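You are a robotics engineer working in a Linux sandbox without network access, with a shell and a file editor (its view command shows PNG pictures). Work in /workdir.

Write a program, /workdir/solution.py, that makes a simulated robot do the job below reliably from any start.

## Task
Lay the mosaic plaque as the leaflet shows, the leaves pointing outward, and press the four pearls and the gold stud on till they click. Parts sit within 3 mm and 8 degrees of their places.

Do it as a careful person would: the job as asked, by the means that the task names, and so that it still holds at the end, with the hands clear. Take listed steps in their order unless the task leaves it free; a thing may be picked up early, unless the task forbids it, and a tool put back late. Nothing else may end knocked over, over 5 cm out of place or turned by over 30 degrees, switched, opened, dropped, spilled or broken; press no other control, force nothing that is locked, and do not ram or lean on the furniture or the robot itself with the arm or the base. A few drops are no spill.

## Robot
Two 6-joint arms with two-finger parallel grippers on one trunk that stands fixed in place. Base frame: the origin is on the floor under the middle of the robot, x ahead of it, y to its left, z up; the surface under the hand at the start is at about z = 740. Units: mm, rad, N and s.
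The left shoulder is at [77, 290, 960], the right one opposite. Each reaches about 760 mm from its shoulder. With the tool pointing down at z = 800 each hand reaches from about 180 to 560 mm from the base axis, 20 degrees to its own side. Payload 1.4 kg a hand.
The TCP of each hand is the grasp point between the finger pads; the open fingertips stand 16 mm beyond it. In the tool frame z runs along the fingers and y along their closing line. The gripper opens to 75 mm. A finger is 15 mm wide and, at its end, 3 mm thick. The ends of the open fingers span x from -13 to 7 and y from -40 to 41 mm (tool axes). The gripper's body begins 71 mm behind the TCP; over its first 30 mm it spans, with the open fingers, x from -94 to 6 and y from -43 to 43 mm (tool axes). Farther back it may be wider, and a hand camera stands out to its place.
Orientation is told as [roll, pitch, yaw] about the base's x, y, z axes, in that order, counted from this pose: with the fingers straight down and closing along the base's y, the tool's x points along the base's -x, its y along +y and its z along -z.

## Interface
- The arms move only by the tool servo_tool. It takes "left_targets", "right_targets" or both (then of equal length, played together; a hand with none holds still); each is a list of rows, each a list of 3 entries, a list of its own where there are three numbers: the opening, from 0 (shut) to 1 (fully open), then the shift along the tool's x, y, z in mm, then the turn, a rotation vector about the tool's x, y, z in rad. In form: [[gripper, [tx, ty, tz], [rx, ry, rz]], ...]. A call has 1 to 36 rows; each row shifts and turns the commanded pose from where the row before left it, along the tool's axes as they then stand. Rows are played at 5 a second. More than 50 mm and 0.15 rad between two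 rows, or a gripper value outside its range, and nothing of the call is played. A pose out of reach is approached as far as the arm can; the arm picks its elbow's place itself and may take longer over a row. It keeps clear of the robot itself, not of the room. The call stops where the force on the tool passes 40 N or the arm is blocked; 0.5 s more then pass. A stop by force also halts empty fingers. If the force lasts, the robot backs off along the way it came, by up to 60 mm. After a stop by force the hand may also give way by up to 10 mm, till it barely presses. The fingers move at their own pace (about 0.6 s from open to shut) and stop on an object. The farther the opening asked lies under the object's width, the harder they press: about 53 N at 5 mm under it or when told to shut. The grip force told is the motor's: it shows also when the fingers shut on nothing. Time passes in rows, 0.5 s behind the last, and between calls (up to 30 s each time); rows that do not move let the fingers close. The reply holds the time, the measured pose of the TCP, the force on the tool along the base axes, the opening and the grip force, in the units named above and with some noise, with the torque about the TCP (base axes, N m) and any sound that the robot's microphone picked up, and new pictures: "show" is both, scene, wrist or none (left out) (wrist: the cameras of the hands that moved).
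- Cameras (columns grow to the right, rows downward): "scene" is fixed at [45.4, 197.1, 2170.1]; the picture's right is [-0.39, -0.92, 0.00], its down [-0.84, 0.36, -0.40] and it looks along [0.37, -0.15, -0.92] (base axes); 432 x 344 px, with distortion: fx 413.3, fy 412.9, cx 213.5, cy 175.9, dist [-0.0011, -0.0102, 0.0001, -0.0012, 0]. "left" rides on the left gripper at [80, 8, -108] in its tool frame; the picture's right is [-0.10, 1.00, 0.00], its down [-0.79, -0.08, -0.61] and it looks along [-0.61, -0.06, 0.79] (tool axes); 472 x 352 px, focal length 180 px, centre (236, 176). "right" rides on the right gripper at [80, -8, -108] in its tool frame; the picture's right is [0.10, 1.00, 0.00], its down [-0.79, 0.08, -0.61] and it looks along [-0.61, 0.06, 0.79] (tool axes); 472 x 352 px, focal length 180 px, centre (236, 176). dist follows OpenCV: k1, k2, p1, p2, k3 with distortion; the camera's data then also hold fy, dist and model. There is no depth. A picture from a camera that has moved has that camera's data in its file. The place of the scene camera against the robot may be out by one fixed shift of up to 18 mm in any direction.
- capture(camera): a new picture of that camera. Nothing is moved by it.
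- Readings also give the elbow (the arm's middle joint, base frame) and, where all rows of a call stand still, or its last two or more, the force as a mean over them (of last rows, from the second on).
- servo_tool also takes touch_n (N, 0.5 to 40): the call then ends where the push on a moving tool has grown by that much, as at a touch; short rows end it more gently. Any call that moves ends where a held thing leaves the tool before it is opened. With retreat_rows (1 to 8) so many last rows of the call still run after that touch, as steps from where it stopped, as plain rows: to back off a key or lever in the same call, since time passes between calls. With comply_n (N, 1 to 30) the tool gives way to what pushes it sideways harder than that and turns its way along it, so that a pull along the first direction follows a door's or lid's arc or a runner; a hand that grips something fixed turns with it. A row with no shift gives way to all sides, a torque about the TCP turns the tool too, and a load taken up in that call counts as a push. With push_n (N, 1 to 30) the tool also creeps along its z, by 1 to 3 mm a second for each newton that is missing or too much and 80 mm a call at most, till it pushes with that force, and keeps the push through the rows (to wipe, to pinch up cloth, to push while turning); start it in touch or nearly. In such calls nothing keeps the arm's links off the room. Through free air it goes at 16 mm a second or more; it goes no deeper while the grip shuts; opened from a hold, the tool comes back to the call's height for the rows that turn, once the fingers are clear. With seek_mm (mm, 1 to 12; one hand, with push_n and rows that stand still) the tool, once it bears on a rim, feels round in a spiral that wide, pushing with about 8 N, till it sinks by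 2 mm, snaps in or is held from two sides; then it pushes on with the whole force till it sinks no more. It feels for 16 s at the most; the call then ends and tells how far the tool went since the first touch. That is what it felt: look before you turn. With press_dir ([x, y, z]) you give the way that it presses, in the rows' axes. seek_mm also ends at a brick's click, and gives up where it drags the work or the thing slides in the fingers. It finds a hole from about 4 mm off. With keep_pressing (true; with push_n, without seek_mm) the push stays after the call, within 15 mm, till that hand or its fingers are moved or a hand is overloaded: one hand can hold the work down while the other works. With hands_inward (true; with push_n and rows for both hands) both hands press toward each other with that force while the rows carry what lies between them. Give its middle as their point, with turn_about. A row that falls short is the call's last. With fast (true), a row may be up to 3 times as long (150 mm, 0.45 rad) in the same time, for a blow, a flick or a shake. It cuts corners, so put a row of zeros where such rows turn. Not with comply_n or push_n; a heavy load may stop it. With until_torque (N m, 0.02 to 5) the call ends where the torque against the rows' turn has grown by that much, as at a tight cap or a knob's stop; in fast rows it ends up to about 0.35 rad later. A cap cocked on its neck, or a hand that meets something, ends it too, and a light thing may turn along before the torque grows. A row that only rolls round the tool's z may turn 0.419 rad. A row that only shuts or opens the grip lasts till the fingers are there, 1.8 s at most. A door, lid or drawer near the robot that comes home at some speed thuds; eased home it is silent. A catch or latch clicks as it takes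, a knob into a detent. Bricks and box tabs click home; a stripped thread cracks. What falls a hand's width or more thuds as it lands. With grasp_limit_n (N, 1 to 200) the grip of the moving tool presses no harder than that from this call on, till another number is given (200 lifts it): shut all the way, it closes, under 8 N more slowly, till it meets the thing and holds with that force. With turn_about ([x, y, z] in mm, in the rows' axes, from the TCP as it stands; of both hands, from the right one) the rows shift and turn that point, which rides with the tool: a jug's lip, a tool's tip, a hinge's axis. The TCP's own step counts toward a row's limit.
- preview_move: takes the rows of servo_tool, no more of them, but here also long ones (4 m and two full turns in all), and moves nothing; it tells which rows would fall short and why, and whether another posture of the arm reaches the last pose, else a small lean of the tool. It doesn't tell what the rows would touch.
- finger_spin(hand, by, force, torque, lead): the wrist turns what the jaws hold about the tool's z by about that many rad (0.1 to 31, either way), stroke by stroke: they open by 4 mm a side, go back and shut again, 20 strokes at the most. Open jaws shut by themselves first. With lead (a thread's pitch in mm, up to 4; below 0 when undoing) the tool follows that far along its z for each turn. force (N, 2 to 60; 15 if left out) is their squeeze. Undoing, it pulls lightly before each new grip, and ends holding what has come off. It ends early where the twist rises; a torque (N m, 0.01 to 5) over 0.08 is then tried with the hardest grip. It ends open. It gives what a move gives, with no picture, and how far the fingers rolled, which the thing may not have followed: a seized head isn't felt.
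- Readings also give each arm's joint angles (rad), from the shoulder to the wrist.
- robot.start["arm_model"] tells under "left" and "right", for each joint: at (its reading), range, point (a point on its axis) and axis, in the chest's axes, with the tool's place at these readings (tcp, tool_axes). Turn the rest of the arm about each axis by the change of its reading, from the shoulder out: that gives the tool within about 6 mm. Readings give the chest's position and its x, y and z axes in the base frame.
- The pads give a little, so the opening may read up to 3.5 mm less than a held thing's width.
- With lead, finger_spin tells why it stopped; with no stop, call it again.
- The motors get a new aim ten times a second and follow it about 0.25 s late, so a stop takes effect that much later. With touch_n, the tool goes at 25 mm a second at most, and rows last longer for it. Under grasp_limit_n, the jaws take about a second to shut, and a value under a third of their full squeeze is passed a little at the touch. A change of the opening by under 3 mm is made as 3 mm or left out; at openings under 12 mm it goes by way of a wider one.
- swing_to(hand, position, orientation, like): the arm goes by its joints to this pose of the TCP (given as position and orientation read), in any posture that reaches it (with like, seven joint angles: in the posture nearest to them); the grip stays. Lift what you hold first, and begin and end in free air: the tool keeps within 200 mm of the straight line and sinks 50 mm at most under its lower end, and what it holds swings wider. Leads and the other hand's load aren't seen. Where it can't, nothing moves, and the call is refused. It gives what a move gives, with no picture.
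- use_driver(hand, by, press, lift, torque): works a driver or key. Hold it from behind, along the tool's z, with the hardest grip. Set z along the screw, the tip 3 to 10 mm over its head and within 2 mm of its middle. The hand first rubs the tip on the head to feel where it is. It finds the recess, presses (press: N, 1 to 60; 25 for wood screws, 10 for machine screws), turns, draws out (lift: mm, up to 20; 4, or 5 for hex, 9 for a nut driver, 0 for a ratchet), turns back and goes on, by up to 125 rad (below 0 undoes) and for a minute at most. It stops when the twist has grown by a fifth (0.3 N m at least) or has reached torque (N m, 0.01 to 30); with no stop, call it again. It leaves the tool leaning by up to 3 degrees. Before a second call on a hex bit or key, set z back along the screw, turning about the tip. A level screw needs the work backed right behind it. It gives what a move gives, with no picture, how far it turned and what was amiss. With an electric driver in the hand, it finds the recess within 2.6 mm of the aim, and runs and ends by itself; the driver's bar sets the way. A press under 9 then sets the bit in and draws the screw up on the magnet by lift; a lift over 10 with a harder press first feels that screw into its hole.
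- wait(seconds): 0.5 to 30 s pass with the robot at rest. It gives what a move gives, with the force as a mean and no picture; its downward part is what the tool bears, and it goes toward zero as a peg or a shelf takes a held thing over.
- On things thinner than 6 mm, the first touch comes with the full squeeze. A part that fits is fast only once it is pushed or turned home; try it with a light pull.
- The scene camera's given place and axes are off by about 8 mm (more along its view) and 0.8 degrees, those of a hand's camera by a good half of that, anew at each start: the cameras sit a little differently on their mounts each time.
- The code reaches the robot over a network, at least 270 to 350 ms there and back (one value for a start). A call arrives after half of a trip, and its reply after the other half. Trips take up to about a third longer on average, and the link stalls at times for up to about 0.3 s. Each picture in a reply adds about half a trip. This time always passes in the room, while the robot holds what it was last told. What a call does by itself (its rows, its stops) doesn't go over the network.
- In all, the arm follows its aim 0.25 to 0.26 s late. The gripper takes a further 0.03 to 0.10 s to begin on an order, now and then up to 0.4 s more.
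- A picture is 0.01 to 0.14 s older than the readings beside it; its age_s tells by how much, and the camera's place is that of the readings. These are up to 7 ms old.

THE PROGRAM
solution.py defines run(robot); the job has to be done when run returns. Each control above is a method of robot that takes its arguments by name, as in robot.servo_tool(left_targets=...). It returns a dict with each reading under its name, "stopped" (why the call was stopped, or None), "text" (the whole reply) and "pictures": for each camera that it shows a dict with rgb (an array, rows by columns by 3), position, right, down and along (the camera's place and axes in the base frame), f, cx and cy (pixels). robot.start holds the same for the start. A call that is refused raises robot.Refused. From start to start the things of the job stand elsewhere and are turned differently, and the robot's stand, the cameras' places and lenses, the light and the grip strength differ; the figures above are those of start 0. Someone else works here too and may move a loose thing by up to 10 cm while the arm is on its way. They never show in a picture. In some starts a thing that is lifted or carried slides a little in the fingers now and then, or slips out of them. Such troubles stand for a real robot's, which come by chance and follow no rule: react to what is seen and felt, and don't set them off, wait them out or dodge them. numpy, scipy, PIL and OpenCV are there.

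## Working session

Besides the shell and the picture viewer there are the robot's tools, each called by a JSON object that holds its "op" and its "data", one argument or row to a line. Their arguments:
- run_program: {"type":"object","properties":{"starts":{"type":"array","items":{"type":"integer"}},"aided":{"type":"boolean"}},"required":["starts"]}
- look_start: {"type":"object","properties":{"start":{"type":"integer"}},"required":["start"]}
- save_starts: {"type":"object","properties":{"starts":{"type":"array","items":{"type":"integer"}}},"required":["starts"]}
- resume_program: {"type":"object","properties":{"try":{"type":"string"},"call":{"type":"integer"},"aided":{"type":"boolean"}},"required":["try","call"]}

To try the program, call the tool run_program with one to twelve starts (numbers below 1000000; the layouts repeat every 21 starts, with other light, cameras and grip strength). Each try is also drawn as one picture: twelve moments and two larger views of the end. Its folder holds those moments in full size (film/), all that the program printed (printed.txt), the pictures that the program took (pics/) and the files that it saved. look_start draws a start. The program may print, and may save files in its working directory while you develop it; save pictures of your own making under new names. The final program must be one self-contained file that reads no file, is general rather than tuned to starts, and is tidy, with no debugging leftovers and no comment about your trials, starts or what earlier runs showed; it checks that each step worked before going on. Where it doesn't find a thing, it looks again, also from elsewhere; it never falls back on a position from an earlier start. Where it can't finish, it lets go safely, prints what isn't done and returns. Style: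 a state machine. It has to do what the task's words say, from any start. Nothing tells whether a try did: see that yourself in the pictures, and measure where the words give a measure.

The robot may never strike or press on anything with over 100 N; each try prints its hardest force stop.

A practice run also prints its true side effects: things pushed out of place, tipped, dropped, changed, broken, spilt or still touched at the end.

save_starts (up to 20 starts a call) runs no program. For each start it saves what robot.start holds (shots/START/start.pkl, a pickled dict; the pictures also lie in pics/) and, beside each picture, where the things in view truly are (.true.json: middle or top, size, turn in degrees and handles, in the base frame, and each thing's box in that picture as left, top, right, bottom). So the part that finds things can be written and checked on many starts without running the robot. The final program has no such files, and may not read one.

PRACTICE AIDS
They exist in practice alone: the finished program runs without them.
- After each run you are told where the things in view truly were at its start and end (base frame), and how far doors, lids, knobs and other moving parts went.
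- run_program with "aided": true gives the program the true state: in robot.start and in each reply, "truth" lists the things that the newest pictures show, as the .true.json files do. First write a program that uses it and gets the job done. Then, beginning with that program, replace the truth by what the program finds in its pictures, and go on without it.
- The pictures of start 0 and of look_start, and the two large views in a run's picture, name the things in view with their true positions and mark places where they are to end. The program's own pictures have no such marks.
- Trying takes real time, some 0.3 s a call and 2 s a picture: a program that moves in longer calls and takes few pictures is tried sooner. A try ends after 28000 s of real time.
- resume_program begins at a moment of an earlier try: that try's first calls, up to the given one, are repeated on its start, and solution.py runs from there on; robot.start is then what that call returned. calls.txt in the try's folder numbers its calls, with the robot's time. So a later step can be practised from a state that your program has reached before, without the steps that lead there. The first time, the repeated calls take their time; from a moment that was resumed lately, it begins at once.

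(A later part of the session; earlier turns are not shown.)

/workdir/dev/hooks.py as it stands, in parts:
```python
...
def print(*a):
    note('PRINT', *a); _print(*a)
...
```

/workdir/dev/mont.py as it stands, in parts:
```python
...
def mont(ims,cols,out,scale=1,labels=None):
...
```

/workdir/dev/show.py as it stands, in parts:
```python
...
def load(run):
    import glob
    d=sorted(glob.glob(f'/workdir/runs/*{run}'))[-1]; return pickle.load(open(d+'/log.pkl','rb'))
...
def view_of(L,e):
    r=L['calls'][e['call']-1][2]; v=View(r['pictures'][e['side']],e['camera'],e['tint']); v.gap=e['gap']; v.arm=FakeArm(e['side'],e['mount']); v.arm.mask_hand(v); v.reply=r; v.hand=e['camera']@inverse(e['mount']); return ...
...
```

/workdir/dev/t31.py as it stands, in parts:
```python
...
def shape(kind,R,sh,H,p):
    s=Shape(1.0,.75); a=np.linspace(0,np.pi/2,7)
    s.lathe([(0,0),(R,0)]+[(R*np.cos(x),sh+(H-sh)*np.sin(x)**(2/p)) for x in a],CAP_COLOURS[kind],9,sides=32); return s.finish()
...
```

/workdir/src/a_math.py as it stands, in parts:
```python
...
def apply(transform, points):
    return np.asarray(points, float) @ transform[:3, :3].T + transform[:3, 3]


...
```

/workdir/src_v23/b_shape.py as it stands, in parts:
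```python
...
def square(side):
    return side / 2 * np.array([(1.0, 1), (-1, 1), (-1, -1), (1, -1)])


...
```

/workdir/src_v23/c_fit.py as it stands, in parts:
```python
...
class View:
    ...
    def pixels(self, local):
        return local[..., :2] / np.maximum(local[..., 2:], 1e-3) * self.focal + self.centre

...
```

```bash
cd /workdir; cat src/f_arm.py src/i_plan.py
```

```text
# ---------------------------------------------------------------------------
# Moving an arm. A "hand" pose is the true pose of the tool, as the filter knows it.
# ---------------------------------------------------------------------------

FULL_GAP = 75.0
PINCH = np.array([1.0, 0, 12])
ROWS_PER_CALL = 36
LEAST_RADIUS = 260.0
# The robot's own stand, and the points of a hand that have to stay clear of it.
STAND_FRONT, STAND_TOP = 206.0, 915.0
HAND_HULL = np.array([(0, 28, 10), (0, -28, 10), (80, 0, -108), (-94, 43, -80), (-94, -43, -80), (0, 43, -75), (0, -43, -75)])
JOINT_STIFFNESS = np.array([62, 62, 62, 17, 10, 10.0])
# A fading shake of all joints leaves them in the middle of their friction's play.
PLAY = np.array([0.006, 0.016, -0.02, 0.01, 0.008, 0.008])
SHAKE = np.outer([1.5, -1.2, 1, -0.8, 0.6, -0.4, 0, 0], PLAY)
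BODY_ROW = 230
WOOD = np.array([195, 170, 130.0])


class Trouble(Exception):
    """A step did not go as planned."""


class Arm:
    def __init__(self, robot, side, world):
        self.robot, self.side, self.world = robot, side, world
        self.mount = MOUNTS[side]
        self.opening = FULL_GAP
        self.load = None
        self.calibrated, self.front = False, STAND_FRONT
        self.tints, self.finger_views = [], []
        self.heard = ""
        self.take(robot.start)
        self.aim = self.joints

    def take(self, reply):
        self.reply = reply
        self.joints = joints_for(self.side, read_tool(reply, self.side))
        self.gap = reply[self.side + "_finger_gap"]
        self.force = np.array(reply[self.side + "_ft_force"])
        self.heard += " " + str(reply.get("heard", ""))

    def hand_at(self, joints):
        return self.world.camera(self.side, joints) @ inverse(self.mount)

    @property
    def hand(self):
        return self.hand_at(self.joints)

    def joints_for(self, hand):
        return self.world.joints(self.side, hand @ self.mount)

    def clearance(self, hands):
        points = apply_each(hands, HAND_HULL)
        return np.maximum(points[..., 0] - self.front, points[..., 2] - STAND_TOP).min(-1)

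    def room(self, hands):
        """How much the joints have to spare at each hand pose; below 0 if it is too far off or too near the robot."""
        points = apply_each(hands, np.array([(0, 0, 0), (0, 0, -150)]))
        radius = np.linalg.norm(points[..., :2] - SHOULDERS[self.side][:2], axis=-1).min(-1)
        joints = self.world.rough_joints(self.side, hands @ self.mount)
        straight = np.fmin(joints[..., 2] - self.world.elbows(self.side)[1][0], joint_room(joints))
        return np.minimum(straight, np.minimum(radius - LEAST_RADIUS, self.clearance(hands)) / 100)

    def polar(self, hand):
        """Bearing and radius from the shoulder, height, and roll, pitch and yaw against that bearing."""
        x, y, z = hand[:3, 3] - SHOULDERS[self.side]
        bearing = np.arctan2(y, x)
        angles = Rotation.from_matrix(rotation(-UP * bearing) @ hand[:3, :3] @ DOWN_AXES).as_euler("xyz")
        return np.r_[bearing, np.hypot(x, y), z, angles]

    def from_polar(self, values):
        turn = rotation(UP * values[0])
        return pose(SHOULDERS[self.side] + turn @ (values[1], 0, values[2]),
                    turn @ Rotation.from_euler("xyz", values[3:]).as_matrix() @ DOWN_AXES)

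    def course(self, *hands, pace=22.0):
        """Joint aims that sweep from one hand pose to the next, easing in and out of each."""
        course = [self.aim]
        for hand in hands:
            start, goal = course[-1], self.joints_for(hand)
            if joint_room(goal) < -0.1:
                raise Trouble(f"the {self.side} arm does not reach {hand[:3, 3].round()}")
            ends = self.polar(self.hand_at(start)), self.polar(hand)
            stride = pose_step(inverse(self.hand_at(start)) @ hand)
            count = int(max(np.linalg.norm(stride[:3]), 300 * np.linalg.norm(stride[3:])) / pace) + 2
            for share in 0.5 - 0.5 * np.cos(np.linspace(0, np.pi, count + 1)[1:]):
                between = self.from_polar(ends[0] + share * (ends[1] - ends[0]))
                between[0, 3] += np.clip(-self.clearance(between), 0, 400 * share * (1 - share))
                joints = self.joints_for(between)
                course.append(joints if joint_room(joints) > -0.1 else start + share * (goal - start))
            course.append(goal)
        return course[1:]

    def play(self, course, picture=False, **options):
        """Play joint aims as rows of tool steps."""
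        if not np.isfinite(course).all():
            raise Trouble(f"the {self.side} arm does not reach far enough")
        rows, aims = [], [self.aim]
        for goal in course:
            start = aims[-1]
            stride = pose_step(inverse(tool_at(self.side, start)) @ tool_at(self.side, goal))
            count = int(max(np.linalg.norm(stride[:3]) / 42, np.linalg.norm(stride[3:]) / 0.13)) + 1
            aims += [start + (goal - start) * (k + 1) / count for k in range(count)]
        for before, after in zip(aims, aims[1:]):
            stride = pose_step(inverse(tool_at(self.side, before)) @ tool_at(self.side, after))
            rows.append([self.opening / FULL_GAP, stride[:3].tolist(), stride[3:].tolist()])
        for first in range(0, len(rows), ROWS_PER_CALL):
            show = "wrist" if picture and first + ROWS_PER_CALL >= len(rows) else "none"
            targets = {self.side + "_targets": rows[first:first + ROWS_PER_CALL]}
            try:
                self.take(self.robot.servo_tool(**targets, show=show, **options))
            except self.robot.Refused as refusal:
                raise Trouble(f"the {self.side} arm refused a move: {refusal}")
            if self.reply["stopped"] or "out of reach" in self.reply["text"]:
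                self.aim = self.joints
                self.front += 6 * ("robot's body" in self.reply["text"])
                raise Trouble(f"the {self.side} arm stopped: {self.reply['stopped'] or 'out of reach'}")
        self.aim = aims[-1]

    def move(self, *hands, picture=False, settle=True):
        course = self.course(*hands)
        self.play(course + list(course[-1] + SHAKE if settle else []), picture)
        if settle:
            # Commands are relative, so the absolute aim is only known from where the arm comes to rest.
            miss = np.linalg.norm(pose_step(inverse(tool_at(self.side, self.aim)) @ tool_at(self.side, self.joints))[:3])
            self.aim = self.aim + np.interp(miss, (1.5, 5), (0.4, 0.85)) * (self.joints - self.aim)
        return self.view() if picture else None

    def bearing(self, hand, force):
        """The joint aims at which the soft arm, held at this pose, pushes with the given force."""
        joints = self.joints_for(hand)
        _, points, axes = arm_chain(self.side, joints)
        return joints + np.cross(axes, apply(hand, PINCH) - points[:6]) @ force / 1000 / JOINT_STIFFNESS

    def glide(self, *legs, tremble=0.9, picture=False):
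        """Go through (joint aims, rows) legs while the joints tremble, so that friction does not hold them back."""
        course = [self.aim]
        for goal, count in legs:
            course += list(np.linspace(course[-1], goal, count + 1)[1:])
        course += course[-1:] * 5
        swings = tremble * (-1.0) ** np.arange(len(course)) * np.minimum(np.arange(len(course))[::-1] - 1, 4).clip(0) / 4
        self.play(list(course + np.outer(swings, PLAY))[1:], picture)
        return self.view() if picture else None

    def grip(self, opening, hand=None, force=20):
        """Shut or open the fingers; if a pose is given, go there afterwards and look."""
        self.opening = float(np.clip(opening, 0, FULL_GAP))
        onward = [] if hand is None else self.course(hand)
        self.play([self.aim] * 3 + onward + onward[-1:], bool(onward), grasp_limit_n=force)
        return self.view() if onward else None

    def capture(self):
        self.play([self.aim], True)
        return self.view()

    def view(self):
        """The newest picture, balanced on the table's wood, with the hand masked."""
        picture = self.reply["pictures"][self.side]
        self.world.arrive(self.side, self.joints)
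        pixels = picture["rgb"][:150:3, ::3].reshape(-1, 3) / WOOD
        wooden = pixels[(np.ptp(pixels, axis=1) < 0.16 * pixels.mean(1)) & (pixels.mean(1) > 0.62)]
        if len(wooden) > 1500 or not self.tints:
            self.tints.append(np.median(wooden if len(wooden) else pixels, 0))
        view = View(picture, self.world.camera(self.side, self.joints), np.median(self.tints[:12], 0))
        view.arm, view.joints, view.gap = self, self.joints, self.gap
        self.mask_hand(view)
        return view

    def mask_hand(self, view):
        view.hidden[:] = 0
        view.hidden[BODY_ROW:] = 1
        for rings in view.pixels(apply(inverse(self.mount), finger_rings(view.gap))):
            for pair in zip(rings, rings[1:]):
                hull = cv2.convexHull(np.round(np.concatenate(pair) * 8).astype(np.int32))
                cv2.fillConvexPoly(view.hidden, hull, 1, shift=3)
        view.hidden = cv2.dilate(view.hidden, np.ones((3, 3), np.uint8))

    def find_fingers(self, view):
        """Measure how the camera sits on the hand, from the fingers' outline in all such pictures so far."""
        own = copy.copy(view)
        own.camera, own.hidden = MOUNTS[self.side], np.zeros_like(view.hidden)
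        own.hidden[BODY_ROW:] = 1
        self.finger_views.append((own, finger_shape(view.gap)))
        fit = fit_pose(self.finger_views, np.eye(4), (3, 3, 3, 0.006, 0.006, 0.006), ((3, 16), (3, 9), (2, 6)) + COARSE[1:])
        self.mount = inverse(fit.pose) @ MOUNTS[self.side]
        self.mask_hand(view)
        return fit


# ---------------------------------------------------------------------------
# Choosing grasps, and places on the table where a part can be grasped anew
# ---------------------------------------------------------------------------

TIP_LENGTH, TIP_HALF_WIDTH = 4.0, 5.4
LEANS = np.radians([-32, -24, -12, 0, 8, 16, 23, 29, 34, 38, 41])
STEEP_LEANS = np.radians([44, 47, 50, 57, 64])
GRASP_ROOM = 14.0
CAMERA_HULL = 23 * unit(np.array([(0, 0, -1.0), (1, 0, -1), (-1, 0, -1), (0, 1, -1), (0, -1, -1)]))
BODY_HULL = np.array([(-110, y, -58) for y in (-45, -15, 15, 45)])
REGRASP_COST, FETCH_COST, EASY = 4.0, 45.0, 5.0
RANDOM = np.random.default_rng(0)
SPOTS = np.array([(x, y) for x in (300, 350, 400) for y in range(-300, 301, 50)], float)


def pinch(lean, heading, floor, point=(0, 0)):
    """The hand's pose that pinches above the point, with the fingers' lowest corner at the floor."""
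    depth = TIP_LENGTH * np.cos(lean) + TIP_HALF_WIDTH * abs(np.sin(lean))
    return pose((*point, floor + depth), leaning(lean, heading)) @ pose(-PINCH)


class Grasps:
    """Hand poses in a part's axes, each with its width and with how far the part is from sitting square in the jaws."""

    def __init__(self, entries):
        self.hands, self.widths, self.skews, self.costs = (np.array(column) for column in zip(*entries))


def knob_skew(kind, heading):
    first, period = {"pegged": (heading, 1), "daisy": (np.pi / 8, np.pi / 4),
                     "clover": (np.pi / 4, np.pi / 2), "leaf": (0, np.pi)}[kind]
    return abs(wrap(heading - first, period))


def grasps_for(kind):
    if kind == "lattice":
        return Grasps((pinch(lean, heading, -3, -back * CELL_STEP * np.sqrt(2) * np.array([np.cos(heading), np.sin(heading)])),
                       2 * np.sqrt(2) * CELL_STEP - CELL_SIDE, 0, 2 * back)
                      for lean in LEANS[3:] for heading in HEADINGS[4::8] for back in (0, 1))
    if kind in TILE_COLOURS:
        return Grasps((pinch(lean, heading, PLATE_HEIGHT + 3), 2 * np.abs(KNOBS[kind] @ (-np.sin(heading), np.cos(heading))).max(),
                       knob_skew(kind, heading), 3 * knob_skew(kind, heading) + (lean < 0))
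                      for lean in np.r_[LEANS[2:], STEEP_LEANS] for heading in HEADINGS)
    # Caps are taken across their round wall, but not so that the camera looks straight down on a glaring foot.
    width = 2 * CAP_RADII[kind]
    standing = [(pinch(lean, 0, floor), width, 0, cost)
                for floor, cost in ((3.5, 0), (6.5, 1.5)) for lean in np.r_[LEANS[3:], STEEP_LEANS[:3]]]
    tipped = [(pose(6 * UP, leaning(lean, 0)) @ pose(-PINCH - back * UP), width, 1, back / 3)
              for back in (1, 3) for lean in np.radians(np.r_[56:135:6, 182:345:6])]
    return Grasps(standing + tipped)


GRASPS = {kind: grasps_for(kind) for kind in SHAPES if kind != "base"}


def spins(place, angles):
    return np.array([place @ flat_pose(0, 0, 0, angle) for angle in angles])


def like_poses(kind, place):
    """The poses of a loose part from which its grasps are counted."""
    if kind not in CAP_COLOURS:
        return place[None]
    return spins(place, np.arctan2(-place[2, 1], -place[2, 0]) + HEADINGS)


def rest_poses(kind, spot):
    """The poses in which a part can come to rest on a spot of the table."""
    if kind in TILE_COLOURS:
        return list(spins(pose((*spot, TABLE)), HEADINGS[::2]))
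    return [cap_pose((*spot, TABLE + (CAP_RADII[kind] if 0 < tilt < np.pi else CAP_HEIGHT / 2)), tilt, heading)
            for tilt in CAP_TILTS for heading in (HEADINGS[::2] if 0 < tilt < np.pi else [0])]


def settling(kind, places):
    """For parts let go in these poses: which of the rest poses each takes, and how near it comes to toppling (1 if it does)."""
    tilts = np.arccos(np.clip(places[..., 2, 2], -1, 1))
    if kind in TILE_COLOURS:
        yaws = np.arctan2(places[..., 1, 0] - places[..., 0, 1], places[..., 0, 0] + places[..., 1, 1])
        return np.round(yaws / HEADINGS[2]).astype(int) % 16, tilts / 0.55
    headings = np.round(np.arctan2(places[..., 1, 2], places[..., 0, 2]) / HEADINGS[2]).astype(int) % 16
    rests = np.choose(np.searchsorted(CAP_BRINKS, tilts), (0, 1 + headings, 17 + headings, 33))
    return rests, np.interp(tilts, np.sort(np.r_[CAP_TILTS, CAP_BRINKS]), (0, 1, 0, 1, 0, 1, 0))


def hand_points(arm, hands, opening):
    """Points on the fingertips, on the gripper's body and under the camera, for one hand pose or many."""
    rings = finger_rings(opening)
    local = np.r_[rings[:, :3].reshape(-1, 3), rings[:, :2].mean(1).reshape(-1, 3), BODY_HULL, [arm.mount[:3, 3]]]
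    points = apply_each(hands, local)
    return np.concatenate([points[..., :-1, :], points[..., -1:, :] + CAMERA_HULL], -2)


class Planner:
    """Finds the cheapest way to get a part of one kind onto one of its open seats."""

    def __init__(self, arms, scout, kind, seats):
        self.arms, self.scout, self.kind = list(arms), scout, kind
        self.grasps = GRASPS[kind]
        self.heights = self.blurred_heights()
        self.seats = [seat for seat in seats for _ in seat.turns]
        self.turns = np.concatenate([seat.turns for seat in seats])
        self.goals = np.concatenate([spins(seat.pose, seat.turns) for seat in seats])
        self.delays = np.array([seat.delay for seat in self.seats])
        # For each arm and grasp: the least cost from there on.
        self.onward = (self.strains(self.goals) + self.delays[:, None] + 30 * self.grasps.skews).min(1)
        self.direct = kind != "lattice"
        self.stations = self.station_strains = self.rest_values = None

    def blurred_heights(self, without=None):
        return cv2.dilate(self.scout.heights(without), np.ones((3, 3), np.uint8))

    def strain(self, arm, hands, heights):
        """How awkward each hand pose is for the arm; infinite where it is out of reach."""
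        costs = np.full(hands.shape[:-2], np.inf)
        usable = (hands[..., 2, 2] < -0.62) & (np.abs(hands[..., 2, 1]) < 0.5)
        hands = hands[usable]
        room = arm.room(hands)
        outward = unit(hands[:, :2, 3] - SHOULDERS[arm.side][:2])
        swing = np.arctan2(np.sum(outward * hands[:, :2, 1], 1), -np.sum(outward * hands[:, :2, 0], 1))
        points = hand_points(arm, hands, self.grasps.widths.min() + GRASP_ROOM)
        squeeze = np.clip(1 - (points[..., 2] - heights[ground_cells(points)]).min(-1), 0, None)
        cramp = (np.clip(0.3 - room, 0, None) / 0.18) ** 2 + (np.clip(0.16 - room, 0, None) / 0.05) ** 2
        lean = np.arccos(np.minimum(-hands[:, 2, 2], 1))
        cost = (lean / 0.55) ** 4 + (hands[:, 2, 1] / 0.25) ** 2 + 2 * squeeze + cramp + (swing / 2) ** 2
        costs[usable] = np.where(room > 0.02, cost, np.inf)
        return costs

    def strains(self, places, heights=None):
        """The strain for each arm, place and grasp."""
        hands = places[:, None] @ self.grasps.hands
        return np.array([self.strain(arm, hands, self.heights if heights is None else heights) for arm in self.arms])

    def add_stations(self):
        """Also allow for putting the part down on the way, once or more, to grasp it anew."""
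        self.direct = False
        free = cv2.distanceTransform((self.heights <= TABLE).astype(np.uint8), cv2.DIST_L2, 3) * GROUND_STEP
        crowding = np.clip(55 - free[ground_cells(SPOTS)], 0, None) / 10
        radii = np.array([np.linalg.norm(SPOTS - SHOULDERS[arm.side][:2], axis=1) for arm in self.arms])
        chosen = np.argsort(crowding + np.abs(radii - 400).max(0) / 60 + 100 * (crowding > 2.8))[:5]
        self.stations = np.array([[pinch(lean, heading, TABLE + 5, spot) for lean in LEANS for heading in HEADINGS[::2]]
                                  for spot in SPOTS[chosen]])
        self.station_strains = np.array([self.strain(arm, self.stations, self.heights) for arm in self.arms])
        self.station_strains += REGRASP_COST + (crowding + 20 * (crowding > 2.8))[chosen, None]
        picks = np.array([[self.strains(like_poses(self.kind, place)).min(1) for place in rest_poses(self.kind, spot)]
                          for spot in SPOTS[chosen]])
        grips = np.linalg.inv(self.grasps.hands)
        for _ in range(4):
            self.rest_values = (picks + self.grasps.costs + self.onward).min((2, 3))
            self.onward = np.minimum(self.onward, self.station_costs(grips).min((1, 2)))

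    def station_costs(self, grips):
        """The cost of going on by way of a station, for each arm, spot, hand pose and grip."""
        rests, risks = settling(self.kind, self.stations[0, :, None] @ grips)
        return self.station_strains[..., None] + self.rest_values[:, rests] + 1.6 * risks + 12 * risks ** 6

    def pick(self, things, whim):
        """The cost and the part to take next, with the arm, the hand's pose in the part's axes and the grasp's width.

        things maps each part to a cost of its own. With a whim above 0 the costs are blurred by that much, so that
        a failed grasp is not simply repeated.
        """
        plans = []
        for thing, extra in things.items():
            ways = [(thing.pose, self.onward[:, None])]
            if self.kind in CAP_COLOURS:
                # A tipped cap that is too far off for a proper grasp is fetched as if it stood.
                ways.append((cap_pose(middle_of(thing), 0), FETCH_COST + 30 * self.grasps.skews))
            for place, onward in ways:
                places = like_poses(self.kind, place)
                costs = self.strains(places, self.blurred_heights(thing)) + self.grasps.costs + onward
                index = np.unravel_index(np.argmin(costs + whim * RANDOM.random(costs.shape)), costs.shape)
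                arm, spin, grasp = index
                plans.append((costs[index] + extra, costs[index], thing, self.arms[arm],
                              inverse(thing.pose) @ places[spin] @ self.grasps.hands[grasp], self.grasps.widths[grasp]))
        best = min(plans, key=lambda plan: plan[0])
        if self.direct and (best[1] > 2 * EASY or things[best[2]] > min(things.values()) + EASY):
            self.add_stations()
            return self.pick(things, whim)
        return best[1:]

    def put(self, arm, anew):
        """The cost and the best goal for the part in hand: a seat and a turn on it, or else a hand pose on the table."""
        costs = self.strain(arm, self.goals @ inverse(arm.load.grip), self.heights) + self.delays
        costs += 30 * arm.load.skew + 100 * anew
        best = int(np.argmin(costs))
        if self.direct and costs[best] > 1.5 * EASY:
            self.add_stations()
        if self.stations is not None:
            detours = self.station_costs(arm.load.grip[None])[self.arms.index(arm), ..., 0]
            if detours.min() < costs[best]:
                return detours.min(), None, self.stations[np.unravel_index(np.argmin(detours), detours.shape)]
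        return costs[best], self.seats[best], self.turns[best]
```

```bash
cd /workdir; cat dev/mont.py; cat dev/show.py; ls runs/025_start24/pics | tail -5; python3 -c "
from PIL import Image
import glob
print(Image.open('runs/025_start24/film.png').size, Image.open('runs/025_start24/film/11_1638s.png').size)"; for r in runs/025_*; do echo $r; tail -1 $r/printed.txt; done
```

```text
import cv2,numpy as np,sys
import os; os.chdir('/workdir')
def mont(ims,cols,out,scale=1,labels=None):
    ims=[cv2.resize(i,None,fx=scale,fy=scale,interpolation=cv2.INTER_CUBIC) if scale!=1 else i.copy() for i in ims]
    h=max(i.shape[0] for i in ims); w=max(i.shape[1] for i in ims)
    rows=(len(ims)+cols-1)//cols
    M=np.zeros((rows*h,cols*w,3),np.uint8)
    for k,i in enumerate(ims):
        if labels: cv2.putText(i,str(labels[k]),(3,14),0,0.5,(0,0,255),1)
        M[k//cols*h:k//cols*h+i.shape[0],k%cols*w:k%cols*w+i.shape[1]]=i
    cv2.imwrite(out,M)
# usage: show.py run [first last step] [zoom] [crop]   -> v/a.png overlays of logged views
from c2 import *
def load(run):
    import glob
    d=sorted(glob.glob(f'/workdir/runs/*{run}'))[-1]; return pickle.load(open(d+'/log.pkl','rb'))
class FakeArm(Arm):
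    def __init__(s,side,mount): s.side,s.mount=side,mount
def view_of(L,e):
    r=L['calls'][e['call']-1][2]; v=View(r['pictures'][e['side']],e['camera'],e['tint']); v.gap=e['gap']; v.arm=FakeArm(e['side'],e['mount']); v.arm.mask_hand(v); v.reply=r; v.hand=e['camera']@inverse(e['mount']); return v
def bodies_of(v,e):
    B=[(SHAPES[k],P,1) for k,P,_ in e['parts']]
    if e['load']: B.append((SHAPES[e['load'][0]],v.hand@e['load'][1],2))
    return B
def sheet(L,calls,z=1.5,crop=0,cols=None,draw=True,out='v/a.png'):
    ims=[];lab=[]
    for e in L['views']:
        if e['call'] in calls:
            v=view_of(L,e); B=bodies_of(v,e) if draw else []
            im=overlay(v,B,z,crop=crop,at=apply(v.hand,[8,0,18])) if crop else overlay(v,B,z)[int(112*z):]
            ims.append(im); lab.append('%d %s %s'%(e['call'],e['side'][0],e['state']))
    mont(ims,cols or max(1,1600//ims[0].shape[1]),out,1,lab)
if __name__=='__main__':
    a=sys.argv; calls=eval('np.r_['+a[2]+']')
    sheet(load(a[1]),calls,float(a[3]) if len(a)>3 else 1.1,int(a[4]) if len(a)>4 else 0,draw=len(a)<6)
def job_at(L,call,state=None):
    import zlib,io,c2
    data=[s for s in L['states'] if s[0]==call and s[2] and state in (None,s[1])][-1][2]; st=L['calls'][call-1][2]
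    class U(pickle.Unpickler):
        def persistent_load(s,k): return getattr(c2,k[6:]) if k.startswith('class ') else {'robot':Stub(st),'none':None,'covered':COVERED_BASE,'reply':st,**SHAPES}[k]
    return U(io.BytesIO(zlib.decompress(data))).load()
395_left.png
396_left.json
396_left.png
400_left.json
400_left.png
(1280, 1000) (640, 400)
runs/025_start24
calls 341 views 240 cpu 122
runs/025_start25
calls 241 views 180 cpu 86
runs/025_start27
calls 352 views 290 cpu 134
runs/025_start29
calls 329 views 234 cpu 156
runs/025_start31
calls 226 views 167 cpu 79
runs/025_start32
calls 241 views 179 cpu 88
runs/025_start34
calls 224 views 166 cpu 79
runs/025_start36
calls 264 views 189 cpu 94
runs/025_start38
calls 217 views 160 cpu 84
runs/025_start40
calls 274 views 195 cpu 99
runs/025_start43
calls 272 views 204 cpu 95
runs/025_start54
calls 252 views 190 cpu 93
```

View /workdir/runs/025_start24/film.png

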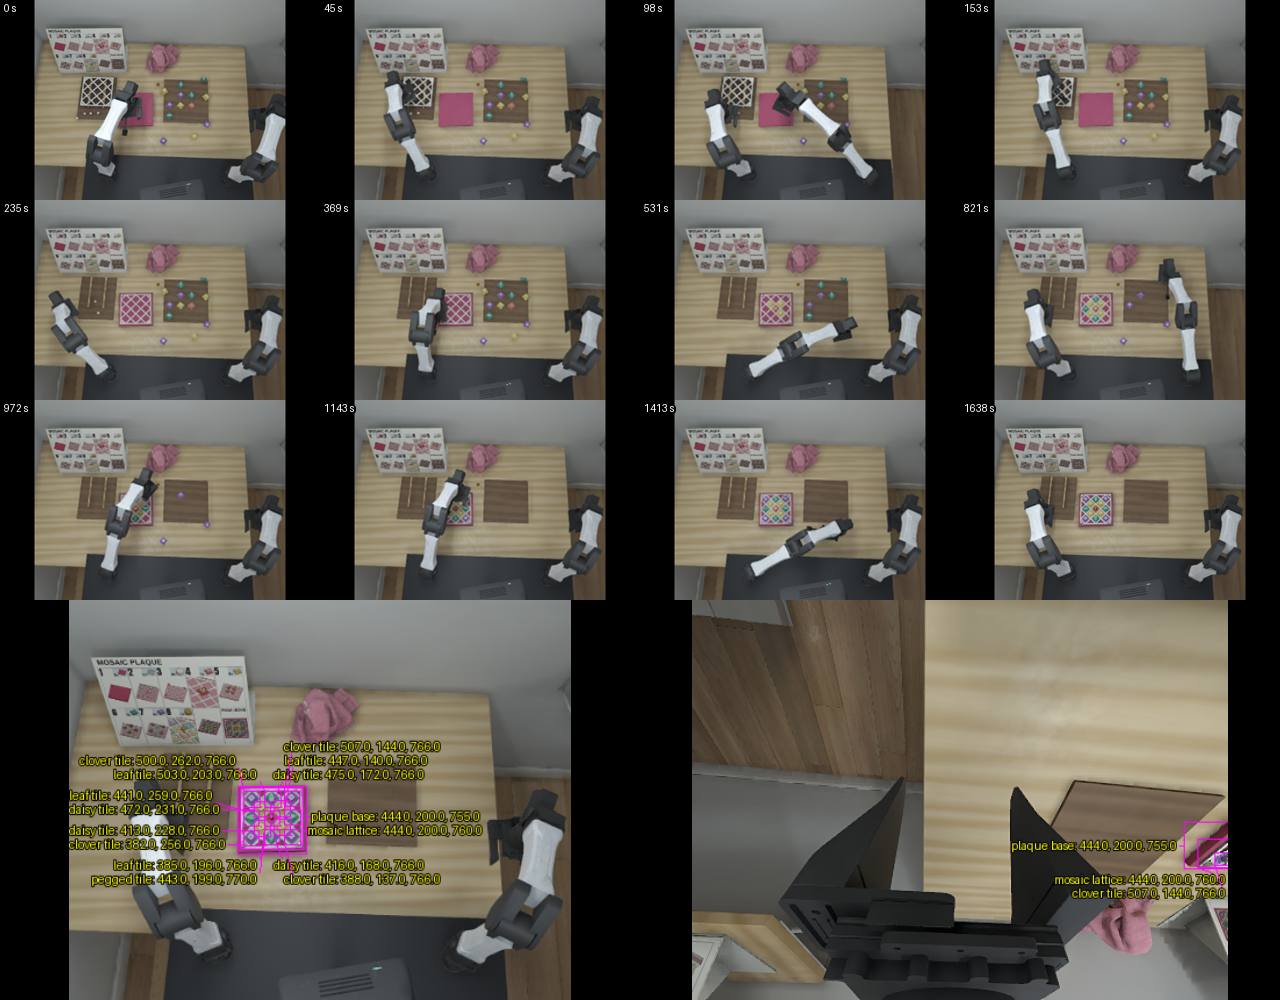

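```bash
cd /workdir/dev; cat > ends.py <<'E'
# usage: ends.py batch -> v/a.png: last wrist picture of each run, cropped on the plaque
from show import *
import glob
ims=[];lab=[]
for d in sorted(glob.glob(f'/workdir/runs/{sys.argv[1]}_*'),key=lambda s:int(s.split('start')[-1])):
    L=pickle.load(open(d+'/log.pkl','rb')); e=L['views'][-1]; v=view_of(L,e)
    P=[P for k,P,_ in e['parts'] if k=='base'][0]
    u=v.pixels(apply(P,np.c_[square(170),np.zeros(4)])); lo=np.maximum(u.min(0),0).astype(int); hi=np.minimum(u.max(0),(472,250)).astype(int)
    im=v.reply['pictures'][e['side']]['rgb'][lo[1]:hi[1],lo[0]:hi[0],::-1]
    z=min(400/im.shape[1],330/im.shape[0]); ims.append(cv2.resize(np.ascontiguousarray(im),None,fx=z,fy=z,interpolation=cv2.INTER_CUBIC)); lab.append(d.split('start')[-1])
mont(ims,4,'v/a.png',1,lab)
E
python3 ends.py 025
```

```text
(no output)
```

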